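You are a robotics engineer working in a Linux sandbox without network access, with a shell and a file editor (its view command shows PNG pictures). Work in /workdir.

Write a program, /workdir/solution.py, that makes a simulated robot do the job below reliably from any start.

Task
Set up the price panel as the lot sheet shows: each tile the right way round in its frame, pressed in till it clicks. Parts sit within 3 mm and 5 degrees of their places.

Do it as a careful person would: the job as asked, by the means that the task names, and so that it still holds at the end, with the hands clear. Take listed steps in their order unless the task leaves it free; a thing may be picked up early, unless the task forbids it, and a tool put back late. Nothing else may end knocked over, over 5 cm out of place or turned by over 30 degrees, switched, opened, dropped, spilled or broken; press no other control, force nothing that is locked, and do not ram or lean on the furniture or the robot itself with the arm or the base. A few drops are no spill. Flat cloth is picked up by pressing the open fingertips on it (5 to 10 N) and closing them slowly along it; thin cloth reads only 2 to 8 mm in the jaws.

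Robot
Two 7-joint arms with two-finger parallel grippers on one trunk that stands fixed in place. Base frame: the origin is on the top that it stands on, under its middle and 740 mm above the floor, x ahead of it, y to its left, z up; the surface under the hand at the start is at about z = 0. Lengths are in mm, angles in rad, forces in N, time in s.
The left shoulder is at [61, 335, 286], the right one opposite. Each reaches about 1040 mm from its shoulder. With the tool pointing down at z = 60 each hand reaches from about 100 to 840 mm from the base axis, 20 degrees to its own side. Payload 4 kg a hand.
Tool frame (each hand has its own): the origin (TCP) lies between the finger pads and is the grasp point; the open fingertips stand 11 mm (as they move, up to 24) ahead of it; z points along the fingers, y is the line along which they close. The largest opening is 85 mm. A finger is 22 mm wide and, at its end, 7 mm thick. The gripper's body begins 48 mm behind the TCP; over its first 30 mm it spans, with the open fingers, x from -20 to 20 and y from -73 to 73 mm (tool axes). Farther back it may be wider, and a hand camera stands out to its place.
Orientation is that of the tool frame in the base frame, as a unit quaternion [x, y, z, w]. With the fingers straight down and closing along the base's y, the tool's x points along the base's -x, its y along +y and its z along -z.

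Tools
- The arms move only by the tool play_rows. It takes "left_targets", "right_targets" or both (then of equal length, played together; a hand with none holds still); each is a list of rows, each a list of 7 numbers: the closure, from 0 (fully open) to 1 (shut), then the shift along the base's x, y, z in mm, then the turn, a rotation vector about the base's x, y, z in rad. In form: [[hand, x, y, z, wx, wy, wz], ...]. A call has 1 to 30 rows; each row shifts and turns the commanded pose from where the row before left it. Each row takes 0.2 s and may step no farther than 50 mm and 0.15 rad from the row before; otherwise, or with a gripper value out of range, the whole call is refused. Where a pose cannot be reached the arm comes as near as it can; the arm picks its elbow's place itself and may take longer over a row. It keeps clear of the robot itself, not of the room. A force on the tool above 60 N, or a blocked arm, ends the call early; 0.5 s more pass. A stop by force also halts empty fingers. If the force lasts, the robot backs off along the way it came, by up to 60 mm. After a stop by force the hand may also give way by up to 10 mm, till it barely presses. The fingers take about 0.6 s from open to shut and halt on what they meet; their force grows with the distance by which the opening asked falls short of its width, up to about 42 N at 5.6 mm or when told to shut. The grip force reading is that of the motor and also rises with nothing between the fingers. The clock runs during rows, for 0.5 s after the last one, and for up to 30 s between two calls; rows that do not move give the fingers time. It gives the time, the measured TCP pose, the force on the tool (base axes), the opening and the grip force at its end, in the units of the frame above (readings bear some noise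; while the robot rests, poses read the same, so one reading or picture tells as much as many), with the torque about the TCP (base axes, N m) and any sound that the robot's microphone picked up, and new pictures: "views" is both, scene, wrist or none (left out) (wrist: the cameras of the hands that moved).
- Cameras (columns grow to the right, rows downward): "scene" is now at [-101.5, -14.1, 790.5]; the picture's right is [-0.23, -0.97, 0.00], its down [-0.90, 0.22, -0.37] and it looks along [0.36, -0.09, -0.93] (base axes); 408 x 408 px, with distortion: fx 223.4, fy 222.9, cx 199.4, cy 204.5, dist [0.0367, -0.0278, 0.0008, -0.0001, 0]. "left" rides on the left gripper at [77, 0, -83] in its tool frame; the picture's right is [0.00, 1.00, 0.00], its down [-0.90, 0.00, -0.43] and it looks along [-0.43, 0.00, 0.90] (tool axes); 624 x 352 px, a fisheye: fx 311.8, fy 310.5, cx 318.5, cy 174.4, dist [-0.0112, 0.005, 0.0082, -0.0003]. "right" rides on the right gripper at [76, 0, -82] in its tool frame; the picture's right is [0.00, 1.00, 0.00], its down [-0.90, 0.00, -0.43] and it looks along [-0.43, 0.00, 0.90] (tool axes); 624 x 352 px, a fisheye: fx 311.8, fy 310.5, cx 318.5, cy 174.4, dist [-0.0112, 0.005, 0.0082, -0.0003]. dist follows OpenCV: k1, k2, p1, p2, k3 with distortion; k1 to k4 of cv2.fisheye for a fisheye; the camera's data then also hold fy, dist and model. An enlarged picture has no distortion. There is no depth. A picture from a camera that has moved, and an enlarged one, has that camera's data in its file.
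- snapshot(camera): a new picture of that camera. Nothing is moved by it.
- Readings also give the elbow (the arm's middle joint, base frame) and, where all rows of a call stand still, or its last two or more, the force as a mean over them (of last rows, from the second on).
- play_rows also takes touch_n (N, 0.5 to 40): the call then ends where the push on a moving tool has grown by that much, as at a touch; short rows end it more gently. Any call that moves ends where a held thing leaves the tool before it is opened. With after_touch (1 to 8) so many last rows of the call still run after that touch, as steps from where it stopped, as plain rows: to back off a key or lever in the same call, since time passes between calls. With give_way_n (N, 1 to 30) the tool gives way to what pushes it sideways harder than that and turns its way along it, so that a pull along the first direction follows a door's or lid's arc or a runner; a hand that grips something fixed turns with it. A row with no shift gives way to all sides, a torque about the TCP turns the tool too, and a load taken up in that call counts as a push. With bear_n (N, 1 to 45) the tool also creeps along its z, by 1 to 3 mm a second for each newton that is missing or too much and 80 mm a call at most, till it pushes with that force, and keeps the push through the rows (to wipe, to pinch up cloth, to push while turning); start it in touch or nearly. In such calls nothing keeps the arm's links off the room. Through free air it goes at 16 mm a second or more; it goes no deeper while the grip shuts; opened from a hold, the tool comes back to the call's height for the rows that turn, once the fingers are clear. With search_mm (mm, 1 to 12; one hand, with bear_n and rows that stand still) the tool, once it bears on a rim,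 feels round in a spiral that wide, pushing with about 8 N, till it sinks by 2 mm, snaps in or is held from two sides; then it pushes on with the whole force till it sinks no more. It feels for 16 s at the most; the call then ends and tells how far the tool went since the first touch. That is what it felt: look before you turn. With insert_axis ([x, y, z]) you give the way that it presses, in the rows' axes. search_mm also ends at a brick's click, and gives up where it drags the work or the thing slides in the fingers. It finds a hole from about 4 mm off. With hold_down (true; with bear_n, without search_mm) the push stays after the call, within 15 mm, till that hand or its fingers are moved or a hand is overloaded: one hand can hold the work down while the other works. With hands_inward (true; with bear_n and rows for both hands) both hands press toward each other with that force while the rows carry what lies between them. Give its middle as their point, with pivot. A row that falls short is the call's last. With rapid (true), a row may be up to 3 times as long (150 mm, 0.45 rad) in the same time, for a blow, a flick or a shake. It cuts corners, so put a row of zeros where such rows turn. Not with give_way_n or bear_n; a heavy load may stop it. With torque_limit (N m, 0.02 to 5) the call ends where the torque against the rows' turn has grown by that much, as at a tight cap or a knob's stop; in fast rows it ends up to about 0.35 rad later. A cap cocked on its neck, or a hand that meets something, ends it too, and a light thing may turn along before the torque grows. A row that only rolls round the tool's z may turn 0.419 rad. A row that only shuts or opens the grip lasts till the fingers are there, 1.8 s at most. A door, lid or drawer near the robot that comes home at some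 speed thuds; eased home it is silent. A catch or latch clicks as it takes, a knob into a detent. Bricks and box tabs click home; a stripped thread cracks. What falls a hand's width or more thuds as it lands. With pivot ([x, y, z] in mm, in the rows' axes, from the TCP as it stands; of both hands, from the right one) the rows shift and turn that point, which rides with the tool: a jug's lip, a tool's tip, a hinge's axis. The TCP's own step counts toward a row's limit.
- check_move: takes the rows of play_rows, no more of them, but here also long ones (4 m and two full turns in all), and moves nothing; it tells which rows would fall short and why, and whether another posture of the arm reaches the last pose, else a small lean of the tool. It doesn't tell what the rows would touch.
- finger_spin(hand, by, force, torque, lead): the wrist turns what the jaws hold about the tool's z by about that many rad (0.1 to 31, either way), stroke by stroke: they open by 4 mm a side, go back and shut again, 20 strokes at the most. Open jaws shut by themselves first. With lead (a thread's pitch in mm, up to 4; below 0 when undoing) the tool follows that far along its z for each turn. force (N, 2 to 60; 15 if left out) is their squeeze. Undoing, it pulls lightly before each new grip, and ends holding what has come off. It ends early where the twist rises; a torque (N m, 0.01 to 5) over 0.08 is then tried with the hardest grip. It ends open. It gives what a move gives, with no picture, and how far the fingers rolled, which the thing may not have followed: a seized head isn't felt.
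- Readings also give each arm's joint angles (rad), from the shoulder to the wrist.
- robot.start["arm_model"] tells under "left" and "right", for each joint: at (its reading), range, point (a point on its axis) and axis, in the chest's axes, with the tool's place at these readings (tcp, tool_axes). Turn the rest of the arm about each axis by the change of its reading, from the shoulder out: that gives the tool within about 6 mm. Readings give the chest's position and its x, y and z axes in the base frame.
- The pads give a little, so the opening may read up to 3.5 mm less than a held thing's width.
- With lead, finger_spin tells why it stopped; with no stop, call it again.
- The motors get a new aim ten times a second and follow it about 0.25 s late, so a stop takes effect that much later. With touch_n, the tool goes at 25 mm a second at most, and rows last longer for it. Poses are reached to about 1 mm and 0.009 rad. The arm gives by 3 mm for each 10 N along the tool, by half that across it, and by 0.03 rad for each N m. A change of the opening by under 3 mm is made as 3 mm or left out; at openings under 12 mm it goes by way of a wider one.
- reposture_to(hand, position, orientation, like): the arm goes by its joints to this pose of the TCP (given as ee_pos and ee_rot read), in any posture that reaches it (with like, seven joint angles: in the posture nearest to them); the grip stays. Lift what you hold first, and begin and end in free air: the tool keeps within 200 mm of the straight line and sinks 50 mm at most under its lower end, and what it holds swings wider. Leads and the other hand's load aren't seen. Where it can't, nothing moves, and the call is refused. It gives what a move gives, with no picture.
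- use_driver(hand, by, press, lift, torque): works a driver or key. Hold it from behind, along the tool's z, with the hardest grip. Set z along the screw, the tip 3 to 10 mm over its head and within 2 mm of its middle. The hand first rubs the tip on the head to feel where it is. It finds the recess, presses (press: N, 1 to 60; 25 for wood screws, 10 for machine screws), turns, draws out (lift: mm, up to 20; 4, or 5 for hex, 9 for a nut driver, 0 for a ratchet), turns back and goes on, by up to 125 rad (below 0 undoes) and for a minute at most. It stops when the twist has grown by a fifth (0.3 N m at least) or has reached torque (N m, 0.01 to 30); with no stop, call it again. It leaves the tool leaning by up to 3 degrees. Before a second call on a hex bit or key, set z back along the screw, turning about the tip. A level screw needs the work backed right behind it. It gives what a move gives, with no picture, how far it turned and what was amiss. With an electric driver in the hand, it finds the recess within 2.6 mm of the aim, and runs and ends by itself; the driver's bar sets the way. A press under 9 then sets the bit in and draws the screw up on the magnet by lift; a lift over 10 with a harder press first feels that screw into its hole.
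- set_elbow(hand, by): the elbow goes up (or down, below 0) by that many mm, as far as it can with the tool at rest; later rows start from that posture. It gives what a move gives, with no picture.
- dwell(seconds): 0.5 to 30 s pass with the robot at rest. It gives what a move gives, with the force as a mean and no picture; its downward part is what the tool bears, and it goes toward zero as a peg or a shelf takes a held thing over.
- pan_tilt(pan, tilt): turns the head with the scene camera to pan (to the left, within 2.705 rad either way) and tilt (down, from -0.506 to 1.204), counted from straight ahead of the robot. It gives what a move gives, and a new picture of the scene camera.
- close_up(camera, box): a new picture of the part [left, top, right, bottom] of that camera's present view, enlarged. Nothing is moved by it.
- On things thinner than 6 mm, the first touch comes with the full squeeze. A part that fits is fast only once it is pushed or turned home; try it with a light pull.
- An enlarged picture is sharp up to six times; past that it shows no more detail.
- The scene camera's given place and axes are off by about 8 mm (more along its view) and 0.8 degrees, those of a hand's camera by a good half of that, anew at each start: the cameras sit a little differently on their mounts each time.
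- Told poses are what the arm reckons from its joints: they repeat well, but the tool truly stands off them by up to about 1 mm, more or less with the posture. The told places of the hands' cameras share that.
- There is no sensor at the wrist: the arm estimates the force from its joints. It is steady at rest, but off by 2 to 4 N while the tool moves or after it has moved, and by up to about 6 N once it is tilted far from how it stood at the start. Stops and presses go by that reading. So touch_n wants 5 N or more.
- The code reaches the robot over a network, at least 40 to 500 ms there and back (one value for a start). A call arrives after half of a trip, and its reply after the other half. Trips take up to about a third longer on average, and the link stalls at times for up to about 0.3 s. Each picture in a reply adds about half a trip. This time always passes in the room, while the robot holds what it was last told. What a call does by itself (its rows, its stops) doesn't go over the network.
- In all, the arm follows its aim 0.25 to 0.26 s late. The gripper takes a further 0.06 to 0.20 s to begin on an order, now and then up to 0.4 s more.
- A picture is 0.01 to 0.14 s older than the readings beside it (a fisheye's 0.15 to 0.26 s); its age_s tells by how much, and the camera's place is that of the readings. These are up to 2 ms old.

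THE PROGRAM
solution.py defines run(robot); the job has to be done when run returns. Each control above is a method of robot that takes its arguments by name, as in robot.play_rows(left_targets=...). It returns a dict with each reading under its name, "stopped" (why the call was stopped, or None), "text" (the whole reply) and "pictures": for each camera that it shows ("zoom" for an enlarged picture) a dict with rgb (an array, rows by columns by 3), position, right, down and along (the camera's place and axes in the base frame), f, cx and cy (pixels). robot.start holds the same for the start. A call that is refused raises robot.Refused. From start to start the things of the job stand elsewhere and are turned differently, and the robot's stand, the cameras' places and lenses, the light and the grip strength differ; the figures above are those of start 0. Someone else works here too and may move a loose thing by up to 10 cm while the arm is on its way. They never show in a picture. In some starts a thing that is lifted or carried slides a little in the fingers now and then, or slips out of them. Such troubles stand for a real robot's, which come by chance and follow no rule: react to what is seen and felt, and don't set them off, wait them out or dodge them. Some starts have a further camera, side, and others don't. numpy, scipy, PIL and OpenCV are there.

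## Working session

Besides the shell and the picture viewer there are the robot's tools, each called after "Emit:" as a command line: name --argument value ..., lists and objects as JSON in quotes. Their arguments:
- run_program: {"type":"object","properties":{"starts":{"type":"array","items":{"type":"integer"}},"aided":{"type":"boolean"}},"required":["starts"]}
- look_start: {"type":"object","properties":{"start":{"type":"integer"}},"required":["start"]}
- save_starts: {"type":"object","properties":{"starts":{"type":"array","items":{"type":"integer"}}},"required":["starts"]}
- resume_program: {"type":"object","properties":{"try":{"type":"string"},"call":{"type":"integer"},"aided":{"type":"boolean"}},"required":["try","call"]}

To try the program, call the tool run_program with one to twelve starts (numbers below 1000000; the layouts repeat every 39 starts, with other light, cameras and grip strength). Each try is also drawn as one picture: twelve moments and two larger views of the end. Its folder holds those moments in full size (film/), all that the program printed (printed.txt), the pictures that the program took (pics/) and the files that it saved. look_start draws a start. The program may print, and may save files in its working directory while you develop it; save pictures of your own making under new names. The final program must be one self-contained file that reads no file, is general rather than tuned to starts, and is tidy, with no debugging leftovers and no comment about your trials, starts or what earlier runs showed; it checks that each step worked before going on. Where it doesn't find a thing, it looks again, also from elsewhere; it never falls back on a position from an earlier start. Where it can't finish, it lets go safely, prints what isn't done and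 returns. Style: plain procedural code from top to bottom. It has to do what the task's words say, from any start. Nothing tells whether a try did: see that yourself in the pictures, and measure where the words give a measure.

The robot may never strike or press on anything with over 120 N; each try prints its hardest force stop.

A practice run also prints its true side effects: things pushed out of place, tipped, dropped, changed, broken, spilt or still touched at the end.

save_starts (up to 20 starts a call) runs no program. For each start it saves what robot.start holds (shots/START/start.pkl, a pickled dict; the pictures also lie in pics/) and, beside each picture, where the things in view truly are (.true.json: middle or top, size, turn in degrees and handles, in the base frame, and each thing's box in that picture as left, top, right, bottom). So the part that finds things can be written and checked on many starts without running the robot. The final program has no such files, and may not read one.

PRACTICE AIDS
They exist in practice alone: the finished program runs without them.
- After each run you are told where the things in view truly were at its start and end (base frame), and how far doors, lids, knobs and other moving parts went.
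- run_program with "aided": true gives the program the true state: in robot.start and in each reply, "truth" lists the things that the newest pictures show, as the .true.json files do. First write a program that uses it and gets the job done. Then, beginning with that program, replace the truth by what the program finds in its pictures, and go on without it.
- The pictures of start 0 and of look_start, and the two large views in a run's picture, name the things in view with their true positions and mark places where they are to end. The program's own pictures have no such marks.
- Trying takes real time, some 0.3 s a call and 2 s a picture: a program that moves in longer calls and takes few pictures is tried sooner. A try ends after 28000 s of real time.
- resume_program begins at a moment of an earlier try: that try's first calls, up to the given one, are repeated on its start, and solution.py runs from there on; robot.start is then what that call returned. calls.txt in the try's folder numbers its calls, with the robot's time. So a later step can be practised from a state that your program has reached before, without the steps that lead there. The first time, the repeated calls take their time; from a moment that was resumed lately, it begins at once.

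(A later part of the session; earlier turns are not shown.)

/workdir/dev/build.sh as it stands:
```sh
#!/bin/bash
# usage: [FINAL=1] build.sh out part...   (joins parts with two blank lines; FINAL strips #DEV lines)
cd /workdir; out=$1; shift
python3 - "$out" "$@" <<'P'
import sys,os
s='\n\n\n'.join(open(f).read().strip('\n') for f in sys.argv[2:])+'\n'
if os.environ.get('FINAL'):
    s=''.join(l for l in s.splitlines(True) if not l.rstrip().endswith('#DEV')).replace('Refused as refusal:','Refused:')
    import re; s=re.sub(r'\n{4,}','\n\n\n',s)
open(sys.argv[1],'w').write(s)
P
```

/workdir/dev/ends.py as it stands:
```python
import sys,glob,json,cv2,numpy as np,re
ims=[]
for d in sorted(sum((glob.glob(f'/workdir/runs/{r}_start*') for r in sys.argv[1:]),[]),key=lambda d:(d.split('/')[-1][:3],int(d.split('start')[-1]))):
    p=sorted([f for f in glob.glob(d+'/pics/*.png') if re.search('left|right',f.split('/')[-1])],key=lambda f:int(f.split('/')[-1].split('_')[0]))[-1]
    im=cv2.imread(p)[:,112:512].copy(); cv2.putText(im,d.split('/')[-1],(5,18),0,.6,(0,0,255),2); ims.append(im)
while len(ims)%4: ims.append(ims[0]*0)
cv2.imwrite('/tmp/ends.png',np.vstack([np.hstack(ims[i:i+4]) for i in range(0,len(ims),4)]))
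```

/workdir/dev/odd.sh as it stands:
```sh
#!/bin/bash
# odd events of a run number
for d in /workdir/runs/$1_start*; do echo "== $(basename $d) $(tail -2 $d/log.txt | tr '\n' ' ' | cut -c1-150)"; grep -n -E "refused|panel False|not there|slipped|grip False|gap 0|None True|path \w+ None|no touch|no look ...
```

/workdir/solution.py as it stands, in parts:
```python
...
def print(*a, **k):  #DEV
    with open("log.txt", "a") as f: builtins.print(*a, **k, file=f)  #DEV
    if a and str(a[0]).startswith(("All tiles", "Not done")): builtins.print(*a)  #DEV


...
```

```bash
cd /workdir && grep -H "lean 0\.[1-9]" -A1 runs/021_start*/log.txt | grep lean | cut -c1-200; grep -H loss runs/021*/log.txt | cut -c1-120; dev/odd.sh 021 150 | head -70
```

```text
runs/021_start106/log.txt:  press left lean 0.12  top 20.3     188.1 None ['heard: snap']
runs/021_start28/log.txt:  press left lean 0.12  top 20.1     353.8 None ['heard: snap']
runs/021_start67/log.txt:  press left lean 0.12  top 20.6     176.1 None ['heard: snap']
runs/021_start106/log.txt:  loss {'EUR/kg': 1.7}
runs/021_start15/log.txt:  loss {'1': 19.1}
runs/021_start28/log.txt:  loss {'EUR/kg': 1.1}
runs/021_start54/log.txt:  loss {'1': 19.1}
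runs/021_start67/log.txt:  loss {'EUR/kg': 2.1}
== 021_start106 All tiles are pressed into their frames. t 715.0 
45:    off posture left [-0.21 -0.01 -0.37  2.23 -0.04  1.19 -0.45] [-0.55 -0.   -0.7   2.22 -0.04  1.19 -0.45]
49:    refused left [1.26 1.29 0.15 0.42 0.08 1.55 1.1 ] [ 1.24  1.33 -0.02  0.33 -0.1   1.7  -0.52] it found no way there; nothing moved
113:[v36][v37]  held 498/1 [ 0.62  0.61 -4.18] [-0.    0.1   0.01] ERR [0.9, 0.7, 1.3] 0.5 tilt 6
124:  grip True gap 0.0 at [-0.1 -0.2 -0.3]
126:[v41]  found [ 146.3 -413.8   11. ] [-0.  0.  1.] ERR [-0.7, -1.8, -0.0] 0.4 tilt 0
149:    off posture right [-0.91  0.   -0.01  1.23 -0.13  1.5  -0.06] [-0.26 -0.02  0.62  1.25 -0.11  1.5  -0.07]
150:    off posture right [-2.    0.01 -0.18  2.05 -0.27  1.51  2.62] [-1.42 -0.01  0.4   2.07 -0.27  1.5   2.62]
== 021_start15 All tiles are pressed into their frames. t 658.8 
6:    off posture left [ 0.   0.   0.   0.4  0.   1.5 -2.7] [ 0.47 -0.01  0.45  0.41  0.02  1.5  -2.7 ]
16:    off posture right [-0.26  0.01  0.03  2.11  0.33  1.06  1.96] [ 0.46 -0.01  0.76  2.13  0.34  1.06  1.96]
17:    off posture right [-1.69  0.04 -0.12  2.02 -0.24  1.34  2.44] [ 0.3  -0.04  1.88  2.05 -0.2   1.33  2.44]
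== 021_start28 All tiles are pressed into their frames. t 726.2 
78:    refused left [1.26 1.28 0.13 0.43 0.09 1.54 1.1 ] [ 1.23  1.33 -0.02  0.34 -0.1   1.69 -0.52] it found no way there; nothing moved
106:     489.9 stopped (right hand): the held thing left the tool; the commanded pose is now the measured one []
107:    off posture right [ 1.03  0.78  0.01  1.58 -0.01  0.79 -1.67] [ 1.16  0.92  0.03  1.26 -0.03  0.96 -1.43]
108:FAO 27 has slipped out of the fingers
111:[v37]  found [291.7 237.   11. ] [-0.  0.  1.] ERR [0.7, 1.0, -0.0] -0.3 tilt 0
142:    off posture right [-1.05  0.01 -0.14  1.22 -0.14  1.5   2.61] [-0.55 -0.01  0.36  1.24 -0.13  1.5   2.61]
143:    off posture right [-2.    0.01 -0.18  2.05 -0.27  1.51  2.62] [-1.4  -0.01  0.41  2.07 -0.27  1.51  2.62]
147:[v48][v49]  held 500/1 [-1.09 -0.9  -2.21] [0.   0.05 0.  ] ERR [-0.4, 0.8, 0.8] 0.2 tilt 2
== 021_start54 All tiles are pressed into their frames. t 819.5 
6:    off posture left [ 0.    0.    0.    0.4   0.    1.5  -2.74] [ 0.44 -0.01  0.43  0.41  0.    1.5  -2.74]
16:    off posture right [-0.25  0.01  0.04  2.11  0.33  1.07  1.96] [ 0.48 -0.01  0.78  2.12  0.33  1.06  1.97]
17:    off posture right [-1.68  0.04 -0.12  2.02 -0.24  1.33  2.44] [ 0.29 -0.04  1.88  2.05 -0.21  1.33  2.45]
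43:     165.2 stopped (right hand): the held thing left the tool; the commanded pose is now the measured one []
44:    off posture right [ 0.66  0.47 -0.03  2.3   0.04  0.38  0.73] [ 0.34  0.46 -0.08  2.32  0.1   0.37  1.52]
45:1 has slipped out of the fingers
48:[v16]  found [ 343.  -238.2   11. ] [ 0. -0.  1.] ERR [1.0, -1.2, -4.5] 0.7 tilt 9
50:[v17]  not there None
52:[v18]  found [ 361.2 -318.5   11. ] [0. 0. 1.] ERR [-1.8, -1.5, -0.0] 1.2 tilt 0
56:     240.1 stopped (left hand): the held thing left the tool; the commanded pose is now the measured one []
57:1 has slipped out of the fingers
60:[v20][v21]  found [ 206.9 -149.9   21.4] [-0.09 -0.02  1.  ] ERR [-2.1, -0.9, 0.9] -0.3 tilt 7
62:[v22][v23]  seen 1.00 off [ 0.2 -0.2  0.5] [-0.  -1.7  0.1] room 5.9 ERR [-1.9, -1.2, 1.4] -0.2 tilt 7
73:     309.9 stopped (left hand): the held thing left the tool; the commanded pose is now the measured one []
74:9 has slipped out of the fingers
77:[v27][v28]  found [ 167.3 -177.2   19.5] [-0.  0.  1.] ERR [-0.7, -1.2, -3.0] 0.4 tilt 0
81:     337.1 stopped (left hand): the held thing left the tool; the commanded pose is now the measured one []
82:9 has slipped out of the fingers
85:[v31][v32]  found [ 156.7 -146.5   19.7] [ 0. -0.  1.] ERR [-1.3, -1.5, -2.8] 0.1 tilt 0
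== 021_start67 All tiles are pressed into their frames. t 619.7 
51:    refused left [1.26 1.28 0.11 0.44 0.11 1.54 1.09] [ 1.24  1.32 -0.03  0.35 -0.1   1.69 -0.52] it found no way there; nothing moved
140:    off posture left [0.   0.   0.   0.4  0.   1.5  0.14] [ 0.44 -0.    0.44  0.4  -0.    1.51  0.14]
141:    off posture right [-0.94  0.   -0.03  1.22 -0.13  1.51 -0.05] [-0.34 -0.02  0.57  1.25 -0.13  1.5  -0.06]
142:    off posture right [-2.01  0.01 -0.18  2.05 -0.27  1.51  2.63] [-1.18 -0.02  0.64  2.07 -0.26  1.51  2.62]
```

```bash
cd /workdir && FINAL=1 dev/build.sh solution.py dev/parts/[0-9]* && python - <<'E'
import ast,re
s=open('solution.py').read(); t=ast.parse(s)
print(len(s.splitlines()),'lines; longest',max(map(len,s.splitlines())),'; DEV' , 'DEV' in re.sub(r'"[A-Za-z0-9+/=]{4,}"','',s), '; open(' , 'open(' in s)
defs=[n.name for n in t.body if isinstance(n,ast.FunctionDef)]+[x.id for n in t.body if isinstance(n,ast.Assign) for x in n.targets if isinstance(x,ast.Name)]
used={n.id for n in ast.walk(t) if isinstance(n,ast.Name) and isinstance(n.ctx,ast.Load)}
print('unused',[d for d in defs if d not in used])
E
cp solution.py dev/solution_final_v2.py; diff dev/solution_final_v1.py solution.py | grep -c '^[<>]'; sed -n '/^def press_home/,/^def drag/p;/^def run/,/^# The print/p' solution.py
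```

```text
1977 lines; longest 113 ; DEV False ; open( False
unused ['run']
52
def press_home(rig, slot):
    """Presses the tile in a frame with the closed fingertips. Returns whether it clicked in."""
    plan = plan_press(rig, slot)
    if plan is None:
        return False
    hand = plan.hand
    set_opening(rig, hand, 0)
    if not go_to(rig, hand, plan.joints):
        return False
    if touch_down(rig, hand, 25) and tool_pose(rig, hand)[2, 3] < plan.height + 6:
        for force in (30, 45):
            if not rig.clicked:
                play(rig, hand, [np.zeros(6)] * 9, bear_n=force)
        if not rig.clicked:
            play(rig, hand, [(0, 0, -0.6, 0, 0, 0)] * 5 + [np.zeros(6)] * 2)
    lift(rig, hand, 35)
    return rig.clicked


def drag(rig, name, slot):
def run(robot):
    rig = make_rig(robot)
    wanted = guarded(rig, survey) or {}
    for slot in guarded(rig, cramped_frames, wanted) or []:
        guarded(rig, seat_tile, wanted[slot], slot)
    for _ in range(3):
        waiting = [slot for slot in wanted if slot not in rig.seated]
        if not waiting:
            break
        for _ in range(len(waiting)):
            guarded(rig, seat_easiest, wanted, waiting)
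        guarded(rig, check_panel)
    undone = [f"{wanted[slot]} is not in its frame" if slot in wanted else f"frame {slot + 1} is not filled"
              for slot in range(len(FRAMES)) if slot not in rig.seated]
    print("Not done: " + "; ".join(undone) if undone else "All tiles are pressed into their frames.")


# The print on each kind of tile and on the panel: PNG masks of the whole face.
```

Emit:
run_program --starts '[72,73,74,75,76,77,78,88,93,97,105,145]'

```text
start 72: the program ran to its end; ended at 589 s after 360 calls; force stops 0; side effects: none; picture: runs/022_start72/film.png
truly, at the start (base frame, mm): price panel middle [298.0, -49.0, 6.0], turned -84.0 degrees; hake tile middle [284.0, 200.0, 6.0], turned -89.0 degrees; grade tile middle [458.0, -355.0, 6.0], turned 121.0 degrees; northern zone tile middle [304.0, 371.0, 6.0], turned -115.0 degrees; wild caught tile middle [484.0, 202.0, 6.0], turned 163.0 degrees; line caught tile middle [481.0, 347.0, 6.0], turned -150.0 degrees; fresh tile middle [340.0, 207.0, 6.0], turned -96.0 degrees; number one tile middle [425.0, -274.0, 6.0], turned 166.0 degrees; number two tile middle [309.0, -308.0, 6.0], turned -65.0 degrees; number nine tile middle [299.0, -230.0, 6.0], turned -136.0 degrees; number five tile middle [139.0, -255.0, 6.0], turned 126.0 degrees; unit tile middle [479.0, -115.0, 6.0], turned -72.0 degrees; lot sheet middle [649.0, -83.0, 133.0], turned -86.0 degrees; number seven tile middle [230.0, -340.0, 6.0], turned -88.0 degrees; central zone tile middle [225.0, 360.0, 6.0], turned -93.0 degrees; number three tile middle [315.0, -420.0, 6.0], turned -91.0 degrees
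truly, at the end (base frame, mm): price panel middle [298.0, -48.0, 6.0], turned -85.0 degrees; hake tile middle [363.0, -13.0, 14.0], turned -84.0 degrees; grade tile middle [374.0, -130.0, 14.0], turned -85.0 degrees; northern zone tile middle [314.0, 12.0, 14.0], turned -85.0 degrees; wild caught tile middle [325.0, -105.0, 14.0], turned -84.0 degrees; line caught tile middle [272.0, 8.0, 14.0], turned -85.0 degrees; fresh tile middle [283.0, -109.0, 14.0], turned -85.0 degrees; number one tile middle [214.0, 40.0, 14.0], turned -85.0 degrees; number two tile middle [217.0, 2.0, 14.0], turned -85.0 degrees; number nine tile middle [222.0, -50.0, 14.0], turned -84.0 degrees; number five tile middle [226.0, -88.0, 14.0], turned -84.0 degrees; unit tile middle [231.0, -139.0, 14.0], turned -84.0 degrees; sea bass tile middle [225.0, 190.0, 6.0], turned -90.0 degrees; lot sheet middle [649.0, -83.0, 133.0], turned -86.0 degrees; number seven tile middle [230.0, -340.0, 6.0], turned -88.0 degrees; central zone tile middle [225.0, 360.0, 6.0], turned -93.0 degrees
The sheet shows: MERLUZA, EXTRA, FAO 27, SALVAJE, ANZUELO, FRESCO, 1, 2, 9, 5, EUR/kg
All tiles are pressed into their frames.

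start 73: the program ran to its end; ended at 541 s after 338 calls; force stops 0; side effects: none; picture: runs/022_start73/film.png
truly, at the start (base frame, mm): price panel middle [325.0, -96.0, 6.0], turned -90.0 degrees; hake tile middle [303.0, 140.0, 6.0], turned -95.0 degrees; grade tile middle [451.0, -396.0, 6.0], turned 100.0 degrees; northern zone tile middle [149.0, 259.0, 6.0], turned 79.0 degrees; wild caught tile middle [461.0, 119.0, 6.0], turned -167.0 degrees; line caught tile middle [352.0, 389.0, 6.0], turned -176.0 degrees; fresh tile middle [372.0, 151.0, 6.0], turned -98.0 degrees; number one tile middle [369.0, -367.0, 6.0], turned 103.0 degrees; number two tile middle [91.0, -460.0, 6.0], turned 160.0 degrees; number nine tile middle [279.0, -322.0, 6.0], turned -144.0 degrees; number five tile middle [140.0, -200.0, 6.0], turned 96.0 degrees; unit tile middle [390.0, -303.0, 6.0], turned -166.0 degrees; lot sheet middle [617.0, -212.0, 133.0], turned -83.0 degrees; sea bass tile middle [225.0, 140.0, 6.0], turned -90.0 degrees; central zone tile middle [225.0, 310.0, 6.0], turned -93.0 degrees; number three tile middle [315.0, -470.0, 6.0], turned -91.0 degrees
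truly, at the end (base frame, mm): price panel middle [326.0, -95.0, 6.0], turned -90.0 degrees; hake tile middle [394.0, -67.0, 14.0], turned -90.0 degrees; grade tile middle [393.0, -184.0, 14.0], turned -90.0 degrees; northern zone tile middle [347.0, -37.0, 14.0], turned -90.0 degrees; wild caught tile middle [347.0, -154.0, 14.0], turned -91.0 degrees; line caught tile middle [305.0, -37.0, 14.0], turned -91.0 degrees; fresh tile middle [305.0, -154.0, 14.0], turned -90.0 degrees; number one tile middle [251.0, 1.0, 14.0], turned -90.0 degrees; number two tile middle [250.0, -37.0, 14.0], turned -90.0 degrees; number nine tile middle [250.0, -89.0, 14.0], turned -90.0 degrees; number five tile middle [250.0, -127.0, 14.0], turned -90.0 degrees; unit tile middle [249.0, -179.0, 14.0], turned -90.0 degrees; lot sheet middle [617.0, -212.0, 133.0], turned -83.0 degrees; number seven tile middle [230.0, -390.0, 6.0], turned -88.0 degrees; sea bass tile middle [225.0, 140.0, 6.0], turned -90.0 degrees
The sheet shows: MERLUZA, EXTRA, FAO 27, SALVAJE, ANZUELO, FRESCO, 1, 2, 9, 5, EUR/kg
All tiles are pressed into their frames.

start 74: the program ran to its end; ended at 679 s after 388 calls; force stops 0; side effects: none; picture: runs/022_start74/film.png
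truly, at the start (base frame, mm): price panel middle [356.0, -206.0, 6.0], turned -88.0 degrees; hake tile middle [315.0, 68.0, 6.0], turned -72.0 degrees; grade tile middle [386.0, -483.0, 6.0], turned -64.0 degrees; northern zone tile middle [314.0, 275.0, 6.0], turned -81.0 degrees; wild caught tile middle [471.0, -1.0, 6.0], turned 17.0 degrees; line caught tile middle [462.0, 231.0, 6.0], turned 170.0 degrees; fresh tile middle [423.0, 101.0, 6.0], turned -105.0 degrees; number one tile middle [259.0, -388.0, 6.0], turned -99.0 degrees; number two tile middle [152.0, -667.0, 6.0], turned -128.0 degrees; number nine tile middle [333.0, -408.0, 6.0], turned -5.0 degrees; number five tile middle [110.0, -245.0, 6.0], turned 179.0 degrees; unit tile middle [443.0, -384.0, 6.0], turned -162.0 degrees; sea bass tile middle [225.0, 40.0, 6.0], turned -90.0 degrees; number three tile middle [315.0, -570.0, 6.0], turned -91.0 degrees; central zone tile middle [225.0, 210.0, 6.0], turned -93.0 degrees; number seven tile middle [230.0, -490.0, 6.0], turned -88.0 degrees
truly, at the end (base frame, mm): price panel middle [358.0, -206.0, 6.0], turned -88.0 degrees; hake tile middle [425.0, -175.0, 14.0], turned -88.0 degrees; grade tile middle [429.0, -292.0, 14.0], turned -88.0 degrees; northern zone tile middle [377.0, -147.0, 14.0], turned -88.0 degrees; wild caught tile middle [381.0, -264.0, 14.0], turned -88.0 degrees; line caught tile middle [335.0, -148.0, 14.0], turned -88.0 degrees; fresh tile middle [339.0, -265.0, 14.0], turned -88.0 degrees; number one tile middle [279.0, -113.0, 14.0], turned -88.0 degrees; number two tile middle [280.0, -151.0, 14.0], turned -88.0 degrees; number nine tile middle [282.0, -203.0, 14.0], turned -88.0 degrees; number five tile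 middle [283.0, -241.0, 14.0], turned -88.0 degrees; unit tile middle [285.0, -293.0, 14.0], turned -88.0 degrees; lot sheet middle [683.0, -168.0, 133.0], turned -79.0 degrees; sea bass tile middle [225.0, 40.0, 6.0], turned -90.0 degrees; number seven tile middle [230.0, -490.0, 6.0], turned -88.0 degrees
The sheet shows: MERLUZA, EXTRA, FAO 27, SALVAJE, ANZUELO, FRESCO, 1, 2, 9, 5, EUR/kg
All tiles are pressed into their frames.

start 75: the program ran to its end; ended at 684 s after 381 calls; force stops 0; side effects: none; picture: runs/022_start75/film.png
truly, at the start (base frame, mm): price panel middle [301.0, -187.0, 6.0], turned -90.0 degrees; hake tile middle [289.0, 54.0, 6.0], turned -81.0 degrees; grade tile middle [477.0, -424.0, 6.0], turned -37.0 degrees; northern zone tile middle [299.0, 253.0, 6.0], turned -113.0 degrees; wild caught tile middle [536.0, 43.0, 6.0], turned -159.0 degrees; line caught tile middle [395.0, 168.0, 6.0], turned -97.0 degrees; fresh tile middle [348.0, 16.0, 6.0], turned -92.0 degrees; number one tile middle [309.0, -498.0, 6.0], turned -30.0 degrees; number two tile middle [138.0, -509.0, 6.0], turned -20.0 degrees; number nine tile middle [300.0, -374.0, 6.0], turned -48.0 degrees; number five tile middle [168.0, -427.0, 6.0], turned -57.0 degrees; unit tile middle [384.0, -419.0, 6.0], turned -117.0 degrees; lot sheet middle [655.0, -226.0, 133.0], turned -87.0 degrees; number three tile middle [315.0, -570.0, 6.0], turned -91.0 degrees; number seven tile middle [230.0, -490.0, 6.0], turned -88.0 degrees; sea bass tile middle [225.0, 40.0, 6.0], turned -90.0 degrees
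truly, at the end (base frame, mm): price panel middle [301.0, -187.0, 6.0], turned -90.0 degrees; hake tile middle [369.0, -158.0, 14.0], turned -90.0 degrees; grade tile middle [370.0, -275.0, 14.0], turned -90.0 degrees; northern zone tile middle [322.0, -128.0, 14.0], turned -89.0 degrees; wild caught tile middle [323.0, -245.0, 14.0], turned -90.0 degrees; line caught tile middle [280.0, -129.0, 14.0], turned -90.0 degrees; fresh tile middle [281.0, -246.0, 14.0], turned -90.0 degrees; number one tile middle [225.0, -91.0, 14.0], turned -90.0 degrees; number two tile middle [225.0, -129.0, 14.0], turned -90.0 degrees; number nine tile middle [225.0, -181.0, 14.0], turned -90.0 degrees; number five tile middle [225.0, -219.0, 14.0], turned -90.0 degrees; unit tile middle [226.0, -271.0, 14.0], turned -90.0 degrees; sea bass tile middle [225.0, 40.0, 6.0], turned -90.0 degrees; lot sheet middle [655.0, -226.0, 133.0], turned -87.0 degrees; number seven tile middle [230.0, -490.0, 6.0], turned -88.0 degrees; central zone tile middle [225.0, 210.0, 6.0], turned -93.0 degrees
The sheet shows: MERLUZA, EXTRA, FAO 27, SALVAJE, ANZUELO, FRESCO, 1, 2, 9, 5, EUR/kg
All tiles are pressed into their frames.

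start 76: the program ran to its end; ended at 590 s after 350 calls; force stops 0; side effects: none; picture: runs/022_start76/film.png
truly, at the start (base frame, mm): price panel middle [283.0, -185.0, 6.0], turned -5.0 degrees; hake tile middle [286.0, 105.0, 6.0], turned -86.0 degrees; grade tile middle [497.0, -415.0, 6.0], turned -31.0 degrees; northern zone tile middle [277.0, 294.0, 6.0], turned -90.0 degrees; wild caught tile middle [490.0, 80.0, 6.0], turned 31.0 degrees; line caught tile middle [530.0, 161.0, 6.0], turned 11.0 degrees; fresh tile middle [366.0, 56.0, 6.0], turned -60.0 degrees; number one tile middle [352.0, -453.0, 6.0], turned -106.0 degrees; number two tile middle [203.0, -536.0, 6.0], turned 68.0 degrees; number nine tile middle [299.0, -365.0, 6.0], turned -113.0 degrees; number five tile middle [229.0, -363.0, 6.0], turned -58.0 degrees; unit tile middle [480.0, -314.0, 6.0], turned -10.0 degrees; lot sheet middle [690.0, -151.0, 133.0], turned -94.0 degrees; number three tile middle [315.0, -520.0, 6.0], turned -91.0 degrees; number seven tile middle [230.0, -440.0, 6.0], turned -88.0 degrees; sea bass tile middle [225.0, 90.0, 6.0], turned -90.0 degrees
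truly, at the end (base frame, mm): price panel middle [283.0, -185.0, 6.0], turned -5.0 degrees; hake tile middle [260.0, -115.0, 14.0], turned -5.0 degrees; grade tile middle [377.0, -125.0, 14.0], turned -5.0 degrees; northern zone tile middle [227.0, -159.0, 14.0], turned -5.0 degrees; wild caught tile middle [343.0, -169.0, 14.0], turned -5.0 degrees; line caught tile middle [223.0, -201.0, 14.0], turned -5.0 degrees; fresh tile middle [340.0, -211.0, 14.0], turned -5.0 degrees; number one tile middle [181.0, -252.0, 14.0], turned -5.0 degrees; number two tile middle [219.0, -256.0, 14.0], turned -5.0 degrees; number nine tile middle [271.0, -260.0, 14.0], turned -5.0 degrees; number five tile middle [309.0, -263.0, 14.0], turned -5.0 degrees; unit tile middle [360.0, -268.0, 14.0], turned -5.0 degrees; sea bass tile middle [225.0, 90.0, 6.0], turned -90.0 degrees; number seven tile middle [230.0, -440.0, 6.0], turned -88.0 degrees; lot sheet middle [690.0, -151.0, 133.0], turned -94.0 degrees; number three tile middle [315.0, -520.0, 6.0], turned -91.0 degrees
The sheet shows: MERLUZA, EXTRA, FAO 27, SALVAJE, ANZUELO, FRESCO, 1, 2, 9, 5, EUR/kg
All tiles are pressed into their frames.

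start 77: the program ran to its end; ended at 663 s after 366 calls; force stops 0; side effects: none; picture: runs/022_start77/film.png
truly, at the start (base frame, mm): price panel middle [367.0, -174.0, 6.0], turned -93.0 degrees; hake tile middle [292.0, 107.0, 6.0], turned -90.0 degrees; grade tile middle [529.0, -394.0, 6.0], turned -60.0 degrees; northern zone tile middle [312.0, 293.0, 6.0], turned -69.0 degrees; wild caught tile middle [421.0, 30.0, 6.0], turned 179.0 degrees; line caught tile middle [446.0, 239.0, 6.0], turned 33.0 degrees; fresh tile middle [467.0, 106.0, 6.0], turned -14.0 degrees; number one tile middle [328.0, -382.0, 6.0], turned -176.0 degrees; number two tile middle [259.0, -621.0, 6.0], turned 135.0 degrees; number nine tile middle [173.0, -310.0, 6.0], turned -1.0 degrees; number five tile middle [238.0, -358.0, 6.0], turned 120.0 degrees; unit tile middle [437.0, -375.0, 6.0], turned -164.0 degrees; sea bass tile middle [225.0, 90.0, 6.0], turned -90.0 degrees; lot sheet middle [678.0, -68.0, 133.0], turned -88.0 degrees; central zone tile middle [225.0, 260.0, 6.0], turned -93.0 degrees; number three tile middle [315.0, -520.0, 6.0], turned -91.0 degrees
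truly, at the end (base frame, mm): price panel middle [368.0, -174.0, 6.0], turned -93.0 degrees; hake tile middle [438.0, -150.0, 14.0], turned -93.0 degrees; grade tile middle [431.0, -266.0, 14.0], turned -93.0 degrees; northern zone tile middle [392.0, -117.0, 14.0], turned -94.0 degrees; wild caught tile middle [385.0, -234.0, 14.0], turned -93.0 degrees; line caught tile middle [350.0, -115.0, 14.0], turned -93.0 degrees; fresh tile middle [344.0, -232.0, 14.0], turned -93.0 degrees; number one tile middle [298.0, -74.0, 14.0], turned -93.0 degrees; number two tile middle [295.0, -112.0, 14.0], turned -94.0 degrees; number nine tile middle [292.0, -164.0, 14.0], turned -93.0 degrees; number five tile middle [290.0, -202.0, 14.0], turned -94.0 degrees; unit tile middle [287.0, -254.0, 14.0], turned -93.0 degrees; sea bass tile middle [225.0, 90.0, 6.0], turned -90.0 degrees; lot sheet middle [678.0, -68.0, 133.0], turned -88.0 degrees; number seven tile middle [230.0, -440.0, 6.0], turned -88.0 degrees; number three tile middle [315.0, -520.0, 6.0], turned -91.0 degrees
The sheet shows: MERLUZA, EXTRA, FAO 27, SALVAJE, ANZUELO, FRESCO, 1, 2, 9, 5, EUR/kg
5 has slipped out of the fingers
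All tiles are pressed into their frames.

start 78: the program ran to its end; ended at 614 s after 380 calls; force stops 0; side effects: none; picture: runs/022_start78/film.png
truly, at the start (base frame, mm): price panel middle [297.0, -178.0, 6.0], turned -87.0 degrees; hake tile middle [245.0, 72.0, 6.0], turned -84.0 degrees; grade tile middle [477.0, -464.0, 6.0], turned -127.0 degrees; northern zone tile middle [298.0, 349.0, 6.0], turned -154.0 degrees; wild caught tile middle [413.0, 23.0, 6.0], turned 1.0 degrees; line caught tile middle [430.0, 120.0, 6.0], turned -142.0 degrees; fresh tile middle [321.0, 113.0, 6.0], turned -80.0 degrees; number one tile middle [287.0, -438.0, 6.0], turned -112.0 degrees; number two tile middle [134.0, -575.0, 6.0], turned 58.0 degrees; number nine tile middle [223.0, -361.0, 6.0], turned 33.0 degrees; number five tile middle [42.0, -220.0, 6.0], turned -21.0 degrees; unit tile middle [386.0, -385.0, 6.0], turned -77.0 degrees; lot sheet middle [621.0, -25.0, 133.0], turned -92.0 degrees; number three tile middle [265.0, -520.0, 6.0], turned -91.0 degrees; number seven tile middle [180.0, -440.0, 6.0], turned -88.0 degrees; sea bass tile middle [175.0, 90.0, 6.0], turned -90.0 degrees
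truly, at the end (base frame, mm): price panel middle [298.0, -177.0, 6.0], turned -87.0 degrees; hake tile middle [364.0, -145.0, 14.0], turned -88.0 degrees; grade tile middle [369.0, -262.0, 14.0], turned -88.0 degrees; northern zone tile middle [316.0, -118.0, 14.0], turned -88.0 degrees; wild caught tile middle [321.0, -234.0, 14.0], turned -87.0 degrees; line caught tile middle [274.0, -119.0, 14.0], turned -88.0 degrees; fresh tile middle [279.0, -236.0, 14.0], turned -87.0 degrees; number one tile middle [217.0, -84.0, 14.0], turned -87.0 degrees; number two tile middle [219.0, -122.0, 14.0], turned -87.0 degrees; number nine tile middle [221.0, -174.0, 14.0], turned -87.0 degrees; number five tile middle [223.0, -212.0, 14.0], turned -87.0 degrees; unit tile middle [225.0, -264.0, 14.0], turned -88.0 degrees; sea bass tile middle [175.0, 90.0, 6.0], turned -90.0 degrees; lot sheet middle [621.0, -25.0, 133.0], turned -92.0 degrees; number seven tile middle [180.0, -440.0, 6.0], turned -88.0 degrees; number three tile middle [265.0, -520.0, 6.0], turned -91.0 degrees
The sheet shows: MERLUZA, EXTRA, FAO 27, SALVAJE, ANZUELO, FRESCO, 1, 2, 9, 5, EUR/kg
All tiles are pressed into their frames.

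start 88: the program ran to its end; ended at 706 s after 422 calls; force stops 0; side effects: none; picture: runs/022_start88/film.png
truly, at the start (base frame, mm): price panel middle [400.0, 68.0, 6.0], turned -89.0 degrees; hake tile middle [723.0, 50.0, 6.0], turned 177.0 degrees; grade tile middle [178.0, -244.0, 6.0], turned 116.0 degrees; northern zone tile middle [982.0, 8.0, 6.0], turned -71.0 degrees; wild caught tile middle [632.0, -104.0, 6.0], turned -138.0 degrees; line caught tile middle [833.0, -146.0, 6.0], turned 47.0 degrees; fresh tile middle [605.0, -10.0, 6.0], turned 168.0 degrees; number one tile middle [173.0, -6.0, 6.0], turned 72.0 degrees; number two tile middle [183.0, 217.0, 6.0], turned 93.0 degrees; number nine tile middle [243.0, 25.0, 6.0], turned -177.0 degrees; number five tile middle [227.0, 152.0, 6.0], turned -174.0 degrees; unit tile middle [287.0, -114.0, 6.0], turned -23.0 degrees; lot sheet middle [518.0, -294.0, 133.0], turned 178.0 degrees; sea bass tile middle [690.0, 125.0, 6.0], turned -180.0 degrees; number seven tile middle [160.0, 120.0, 6.0], turned -178.0 degrees
truly, at the end (base frame, mm): price panel middle [401.0, 68.0, 6.0], turned -89.0 degrees; hake tile middle [468.0, 98.0, 14.0], turned -89.0 degrees; grade tile middle [470.0, -19.0, 14.0], turned -89.0 degrees; northern zone tile middle [420.0, 127.0, 14.0], turned -89.0 degrees; wild caught tile middle [423.0, 10.0, 14.0], turned -89.0 degrees; line caught tile middle [378.0, 126.0, 14.0], turned -89.0 degrees; fresh tile middle [381.0, 9.0, 14.0], turned -89.0 degrees; number one tile middle [322.0, 162.0, 14.0], turned -89.0 degrees; number two tile middle [323.0, 124.0, 14.0], turned -89.0 degrees; number nine tile middle [324.0, 72.0,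 14.0], turned -89.0 degrees; number five tile middle [325.0, 34.0, 14.0], turned -89.0 degrees; unit tile middle [326.0, -18.0, 14.0], turned -89.0 degrees; number seven tile middle [160.0, 120.0, 6.0], turned -178.0 degrees; sea bass tile middle [690.0, 125.0, 6.0], turned -180.0 degrees; number three tile middle [80.0, 35.0, 6.0], turned 179.0 degrees; lot sheet middle [518.0, -294.0, 133.0], turned 178.0 degrees
The sheet shows: MERLUZA, EXTRA, FAO 27, SALVAJE, ANZUELO, FRESCO, 1, 2, 9, 5, EUR/kg
2 has slipped out of the fingers
FAO 27 has slipped out of the fingers
All tiles are pressed into their frames.

start 93: the program ran to its end; ended at 591 s after 369 calls; force stops 0; side effects: none; picture: runs/022_start93/film.png
truly, at the start (base frame, mm): price panel middle [220.0, -105.0, 6.0], turned -83.0 degrees; hake tile middle [255.0, 137.0, 6.0], turned -96.0 degrees; grade tile middle [423.0, -367.0, 6.0], turned -145.0 degrees; northern zone tile middle [244.0, 289.0, 6.0], turned -69.0 degrees; wild caught tile middle [446.0, 54.0, 6.0], turned 131.0 degrees; line caught tile middle [386.0, 323.0, 6.0], turned 146.0 degrees; fresh tile middle [365.0, 111.0, 6.0], turned -89.0 degrees; number one tile middle [348.0, -321.0, 6.0], turned 70.0 degrees; number two tile middle [157.0, -503.0, 6.0], turned 64.0 degrees; number nine tile middle [258.0, -320.0, 6.0], turned -68.0 degrees; number five tile middle [152.0, -299.0, 6.0], turned -73.0 degrees; unit tile middle [429.0, -245.0, 6.0], turned -112.0 degrees; lot sheet middle [618.0, -203.0, 133.0], turned -93.0 degrees; sea bass tile middle [175.0, 140.0, 6.0], turned -90.0 degrees; central zone tile middle [175.0, 310.0, 6.0], turned -93.0 degrees; number three tile middle [265.0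, -470.0, 6.0], turned -91.0 degrees
truly, at the end (base frame, mm): price panel middle [220.0, -106.0, 6.0], turned -83.0 degrees; hake tile middle [283.0, -69.0, 14.0], turned -82.0 degrees; grade tile middle [299.0, -185.0, 14.0], turned -82.0 degrees; northern zone tile middle [233.0, -45.0, 14.0], turned -83.0 degrees; wild caught tile middle [248.0, -161.0, 14.0], turned -82.0 degrees; line caught tile middle [191.0, -51.0, 14.0], turned -83.0 degrees; fresh tile middle [207.0, -167.0, 14.0], turned -83.0 degrees; number one tile middle [132.0, -21.0, 14.0], turned -83.0 degrees; number two tile middle [137.0, -58.0, 14.0], turned -83.0 degrees; number nine tile middle [144.0, -110.0, 14.0], turned -82.0 degrees; number five tile middle [149.0, -148.0, 14.0], turned -82.0 degrees; unit tile middle [155.0, -199.0, 14.0], turned -83.0 degrees; sea bass tile middle [175.0, 140.0, 6.0], turned -90.0 degrees; number seven tile middle [180.0, -390.0, 6.0], turned -88.0 degrees; central zone tile middle [175.0, 310.0, 6.0], turned -93.0 degrees; lot sheet middle [618.0, -203.0, 133.0], turned -93.0 degrees
The sheet shows: MERLUZA, EXTRA, FAO 27, SALVAJE, ANZUELO, FRESCO, 1, 2, 9, 5, EUR/kg
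All tiles are pressed into their frames.

start 97: the program ran to its end; ended at 556 s after 357 calls; force stops 0; side effects: none; picture: runs/022_start97/film.png
truly, at the start (base frame, mm): price panel middle [440.0, 25.0, 6.0], turned 180.0 degrees; hake tile middle [678.0, 43.0, 6.0], turned -180.0 degrees; grade tile middle [144.0, -76.0, 6.0], turned -168.0 degrees; northern zone tile middle [908.0, -12.0, 6.0], turned -72.0 degrees; wild caught tile middle [616.0, -90.0, 6.0], turned -108.0 degrees; line caught tile middle [786.0, -178.0, 6.0], turned 115.0 degrees; fresh tile middle [694.0, -47.0, 6.0], turned 63.0 degrees; number one tile middle [107.0, 125.0, 6.0], turned -2.0 degrees; number two tile middle [140.0, 40.0, 6.0], turned 145.0 degrees; number nine tile middle [227.0, 82.0, 6.0], turned 151.0 degrees; number five tile middle [325.0, 255.0, 6.0], turned 92.0 degrees; unit tile middle [234.0, 5.0, 6.0], turned -163.0 degrees; lot sheet middle [465.0, -318.0, 133.0], turned 175.0 degrees; sea bass tile middle [690.0, 125.0, 6.0], turned -180.0 degrees; number seven tile middle [160.0, 120.0, 6.0], turned -178.0 degrees
truly, at the end (base frame, mm): price panel middle [440.0, 25.0, 6.0], turned -180.0 degrees; hake tile middle [469.0, -43.0, 14.0], turned 180.0 degrees; grade tile middle [352.0, -43.0, 14.0], turned -180.0 degrees; northern zone tile middle [499.0, 4.0, 14.0], turned -180.0 degrees; wild caught tile middle [382.0, 4.0, 14.0], turned -180.0 degrees; line caught tile middle [499.0, 46.0, 14.0], turned -180.0 degrees; fresh tile middle [382.0, 46.0, 14.0], turned -180.0 degrees; number one tile middle [536.0, 101.0, 14.0], turned -179.0 degrees; number two tile middle [498.0, 101.0, 14.0], turned -180.0 degrees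; number nine tile middle [446.0, 101.0, 14.0], turned -180.0 degrees; number five tile middle [408.0, 101.0, 14.0], turned -180.0 degrees; unit tile middle [356.0, 101.0, 14.0], turned -180.0 degrees; sea bass tile middle [690.0, 125.0, 6.0], turned -180.0 degrees; number seven tile middle [160.0, 120.0, 6.0], turned -178.0 degrees; lot sheet middle [465.0, -318.0, 133.0], turned 175.0 degrees; number three tile middle [80.0, 35.0, 6.0], turned 179.0 degrees
The sheet shows: MERLUZA, EXTRA, FAO 27, SALVAJE, ANZUELO, FRESCO, 1, 2, 9, 5, EUR/kg
All tiles are pressed into their frames.

start 105: the program ran to its end; ended at 565 s after 337 calls; force stops 0; side effects: none; picture: runs/022_start105/film.png
truly, at the start (base frame, mm): price panel middle [248.0, 13.0, 6.0], turned -129.0 degrees; hake tile middle [392.0, 241.0, 6.0], turned -137.0 degrees; grade tile middle [149.0, -241.0, 6.0], turned -159.0 degrees; northern zone tile middle [653.0, 409.0, 6.0], turned 133.0 degrees; wild caught tile middle [523.0, -21.0, 6.0], turned 146.0 degrees; line caught tile middle [584.0, 155.0, 6.0], turned -139.0 degrees; fresh tile middle [455.0, 182.0, 6.0], turned -107.0 degrees; number one tile middle [9.0, -137.0, 6.0], turned -9.0 degrees; number two tile middle [-133.0, -269.0, 6.0], turned -139.0 degrees; number nine tile middle [56.0, 92.0, 6.0], turned -101.0 degrees; number five tile middle [-69.0, 137.0, 6.0], turned -99.0 degrees; unit tile middle [121.0, -160.0, 6.0], turned -100.0 degrees; central zone tile middle [449.0, 414.0, 6.0], turned -138.0 degrees; sea bass tile middle [329.0, 293.0, 6.0], turned -135.0 degrees; lot sheet middle [381.0, -286.0, 133.0], turned -130.0 degrees
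truly, at the end (base frame, mm): price panel middle [249.0, 12.0, 6.0], turned -129.0 degrees; hake tile middle [320.0, -8.0, 14.0], turned -129.0 degrees; grade tile middle [246.0, -99.0, 14.0], turned -130.0 degrees; northern zone tile middle [302.0, 44.0, 14.0], turned -129.0 degrees; wild caught tile middle [228.0, -46.0, 14.0], turned -129.0 degrees; line caught tile middle [270.0, 71.0, 14.0], turned -129.0 degrees; fresh tile middle [195.0, -20.0, 14.0], turned -129.0 degrees; number one tile middle [251.0, 135.0, 14.0], turned -129.0 degrees; number two tile middle [227.0, 105.0, 14.0], turned -129.0 degrees; number nine tile middle [194.0, 65.0, 14.0], turned -129.0 degrees; number five tile middle [170.0, 36.0, 14.0], turned -129.0 degrees; unit tile middle [137.0, -4.0, 14.0], turned -129.0 degrees; number seven tile middle [-42.0, -85.0, 6.0], turned -133.0 degrees; lot sheet middle [381.0, -286.0, 133.0], turned -130.0 degrees; sea bass tile middle [329.0, 293.0, 6.0], turned -135.0 degrees; number three tile middle [-39.0, -202.0, 6.0], turned -136.0 degrees
The sheet shows: MERLUZA, EXTRA, FAO 27, SALVAJE, ANZUELO, FRESCO, 1, 2, 9, 5, EUR/kg
All tiles are pressed into their frames.

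start 145: the program ran to its end; ended at 724 s after 378 calls; force stops 0; side effects: none; picture: runs/022_start145/film.png
truly, at the start (base frame, mm): price panel middle [249.0, -215.0, 6.0], turned -87.0 degrees; hake tile middle [254.0, 65.0, 6.0], turned -97.0 degrees; grade tile middle [413.0, -527.0, 6.0], turned -113.0 degrees; northern zone tile middle [209.0, 331.0, 6.0], turned 12.0 degrees; wild caught tile middle [444.0, 42.0, 6.0], turned -82.0 degrees; line caught tile middle [363.0, 161.0, 6.0], turned 92.0 degrees; fresh tile middle [351.0, 36.0, 6.0], turned -93.0 degrees; number one tile middle [339.0, -532.0, 6.0], turned -103.0 degrees; number two tile middle [107.0, -498.0, 6.0], turned 41.0 degrees; number nine tile middle [315.0, -396.0, 6.0], turned 178.0 degrees; number five tile middle [233.0, -427.0, 6.0], turned -55.0 degrees; unit tile middle [426.0, -269.0, 6.0], turned 68.0 degrees; lot sheet middle [635.0, -303.0, 133.0], turned -100.0 degrees; sea bass tile middle [175.0, 40.0, 6.0], turned -90.0 degrees; number three tile middle [265.0, -570.0, 6.0], turned -91.0 degrees; central zone tile middle [175.0, 210.0, 6.0], turned -93.0 degrees
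truly, at the end (base frame, mm): price panel middle [249.0, -215.0, 6.0], turned -87.0 degrees; hake tile middle [316.0, -183.0, 14.0], turned -87.0 degrees; grade tile middle [321.0, -300.0, 14.0], turned -87.0 degrees; northern zone tile middle [267.0, -155.0, 14.0], turned -87.0 degrees; wild caught tile middle [273.0, -272.0, 14.0], turned -87.0 degrees; line caught tile middle [225.0, -158.0, 14.0], turned -87.0 degrees; fresh tile middle [231.0, -274.0, 14.0], turned -87.0 degrees; number one tile middle [169.0, -123.0, 14.0], turned -87.0 degrees; number two tile middle [170.0, -161.0, 14.0], turned -87.0 degrees; number nine tile middle [173.0, -213.0, 14.0], turned -87.0 degrees; number five tile middle [175.0, -251.0, 14.0], turned -87.0 degrees; unit tile middle [177.0, -302.0, 14.0], turned -87.0 degrees; sea bass tile middle [175.0, 40.0, 6.0], turned -90.0 degrees; number seven tile middle [180.0, -490.0, 6.0], turned -88.0 degrees; lot sheet middle [635.0, -303.0, 133.0], turned -100.0 degrees; number three tile middle [265.0, -570.0, 6.0], turned -91.0 degrees
The sheet shows: MERLUZA, EXTRA, FAO 27, SALVAJE, ANZUELO, FRESCO, 1, 2, 9, 5, EUR/kg
All tiles are pressed into their frames.
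```

```bash
cd /workdir && cmp solution.py dev/solution_final_v2.py && echo same && wc -l solution.py && python -c "import ast;ast.parse(open('solution.py').read())" && ls && python dev/ends.py 022; ls -la /tmp/ends.png
```

```text
same
1977 solution.py
dev
pics
runs
shots
solution.py
start0
-rw-r--r-- 1 agent agent 2756989 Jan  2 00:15 /tmp/ends.png
```

```bash
cd /workdir && cat dev/measure.py; cat dev/ends.py
```

```text
"""Each line of the input: start; panel x y yaw; then x y z yaw for the eleven tiles in the frames' order."""
import sys, numpy as np
F=np.array([(-29,68),(88,68),(-58.5,21),(58.5,21),(-58.5,-21),(58.5,-21),(-96,-76),(-58,-76),(-6,-76),(32,-76),(84,-76)])
for line in open(sys.argv[1]):
    v=np.array(line.replace(';',' ').split(),float)
    s,p,t=int(v[0]),v[1:4],v[4:].reshape(11,4)
    a=np.radians(p[2]); R=np.array([[np.cos(a),-np.sin(a)],[np.sin(a),np.cos(a)]])
    d=np.linalg.norm(t[:,:2]-(F@R.T+p[:2]),axis=1); y=np.abs((t[:,3]-p[2]+180)%360-180)
    print(s,'worst %.1f mm, %.0f deg, z'%(d.max(),y.max()),set(t[:,2].astype(int).tolist()))
import sys,glob,json,cv2,numpy as np,re
ims=[]
for d in sorted(sum((glob.glob(f'/workdir/runs/{r}_start*') for r in sys.argv[1:]),[]),key=lambda d:(d.split('/')[-1][:3],int(d.split('start')[-1]))):
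    p=sorted([f for f in glob.glob(d+'/pics/*.png') if re.search('left|right',f.split('/')[-1])],key=lambda f:int(f.split('/')[-1].split('_')[0]))[-1]
    im=cv2.imread(p)[:,112:512].copy(); cv2.putText(im,d.split('/')[-1],(5,18),0,.6,(0,0,255),2); ims.append(im)
while len(ims)%4: ims.append(ims[0]*0)
cv2.imwrite('/tmp/ends.png',np.vstack([np.hstack(ims[i:i+4]) for i in range(0,len(ims),4)]))
```

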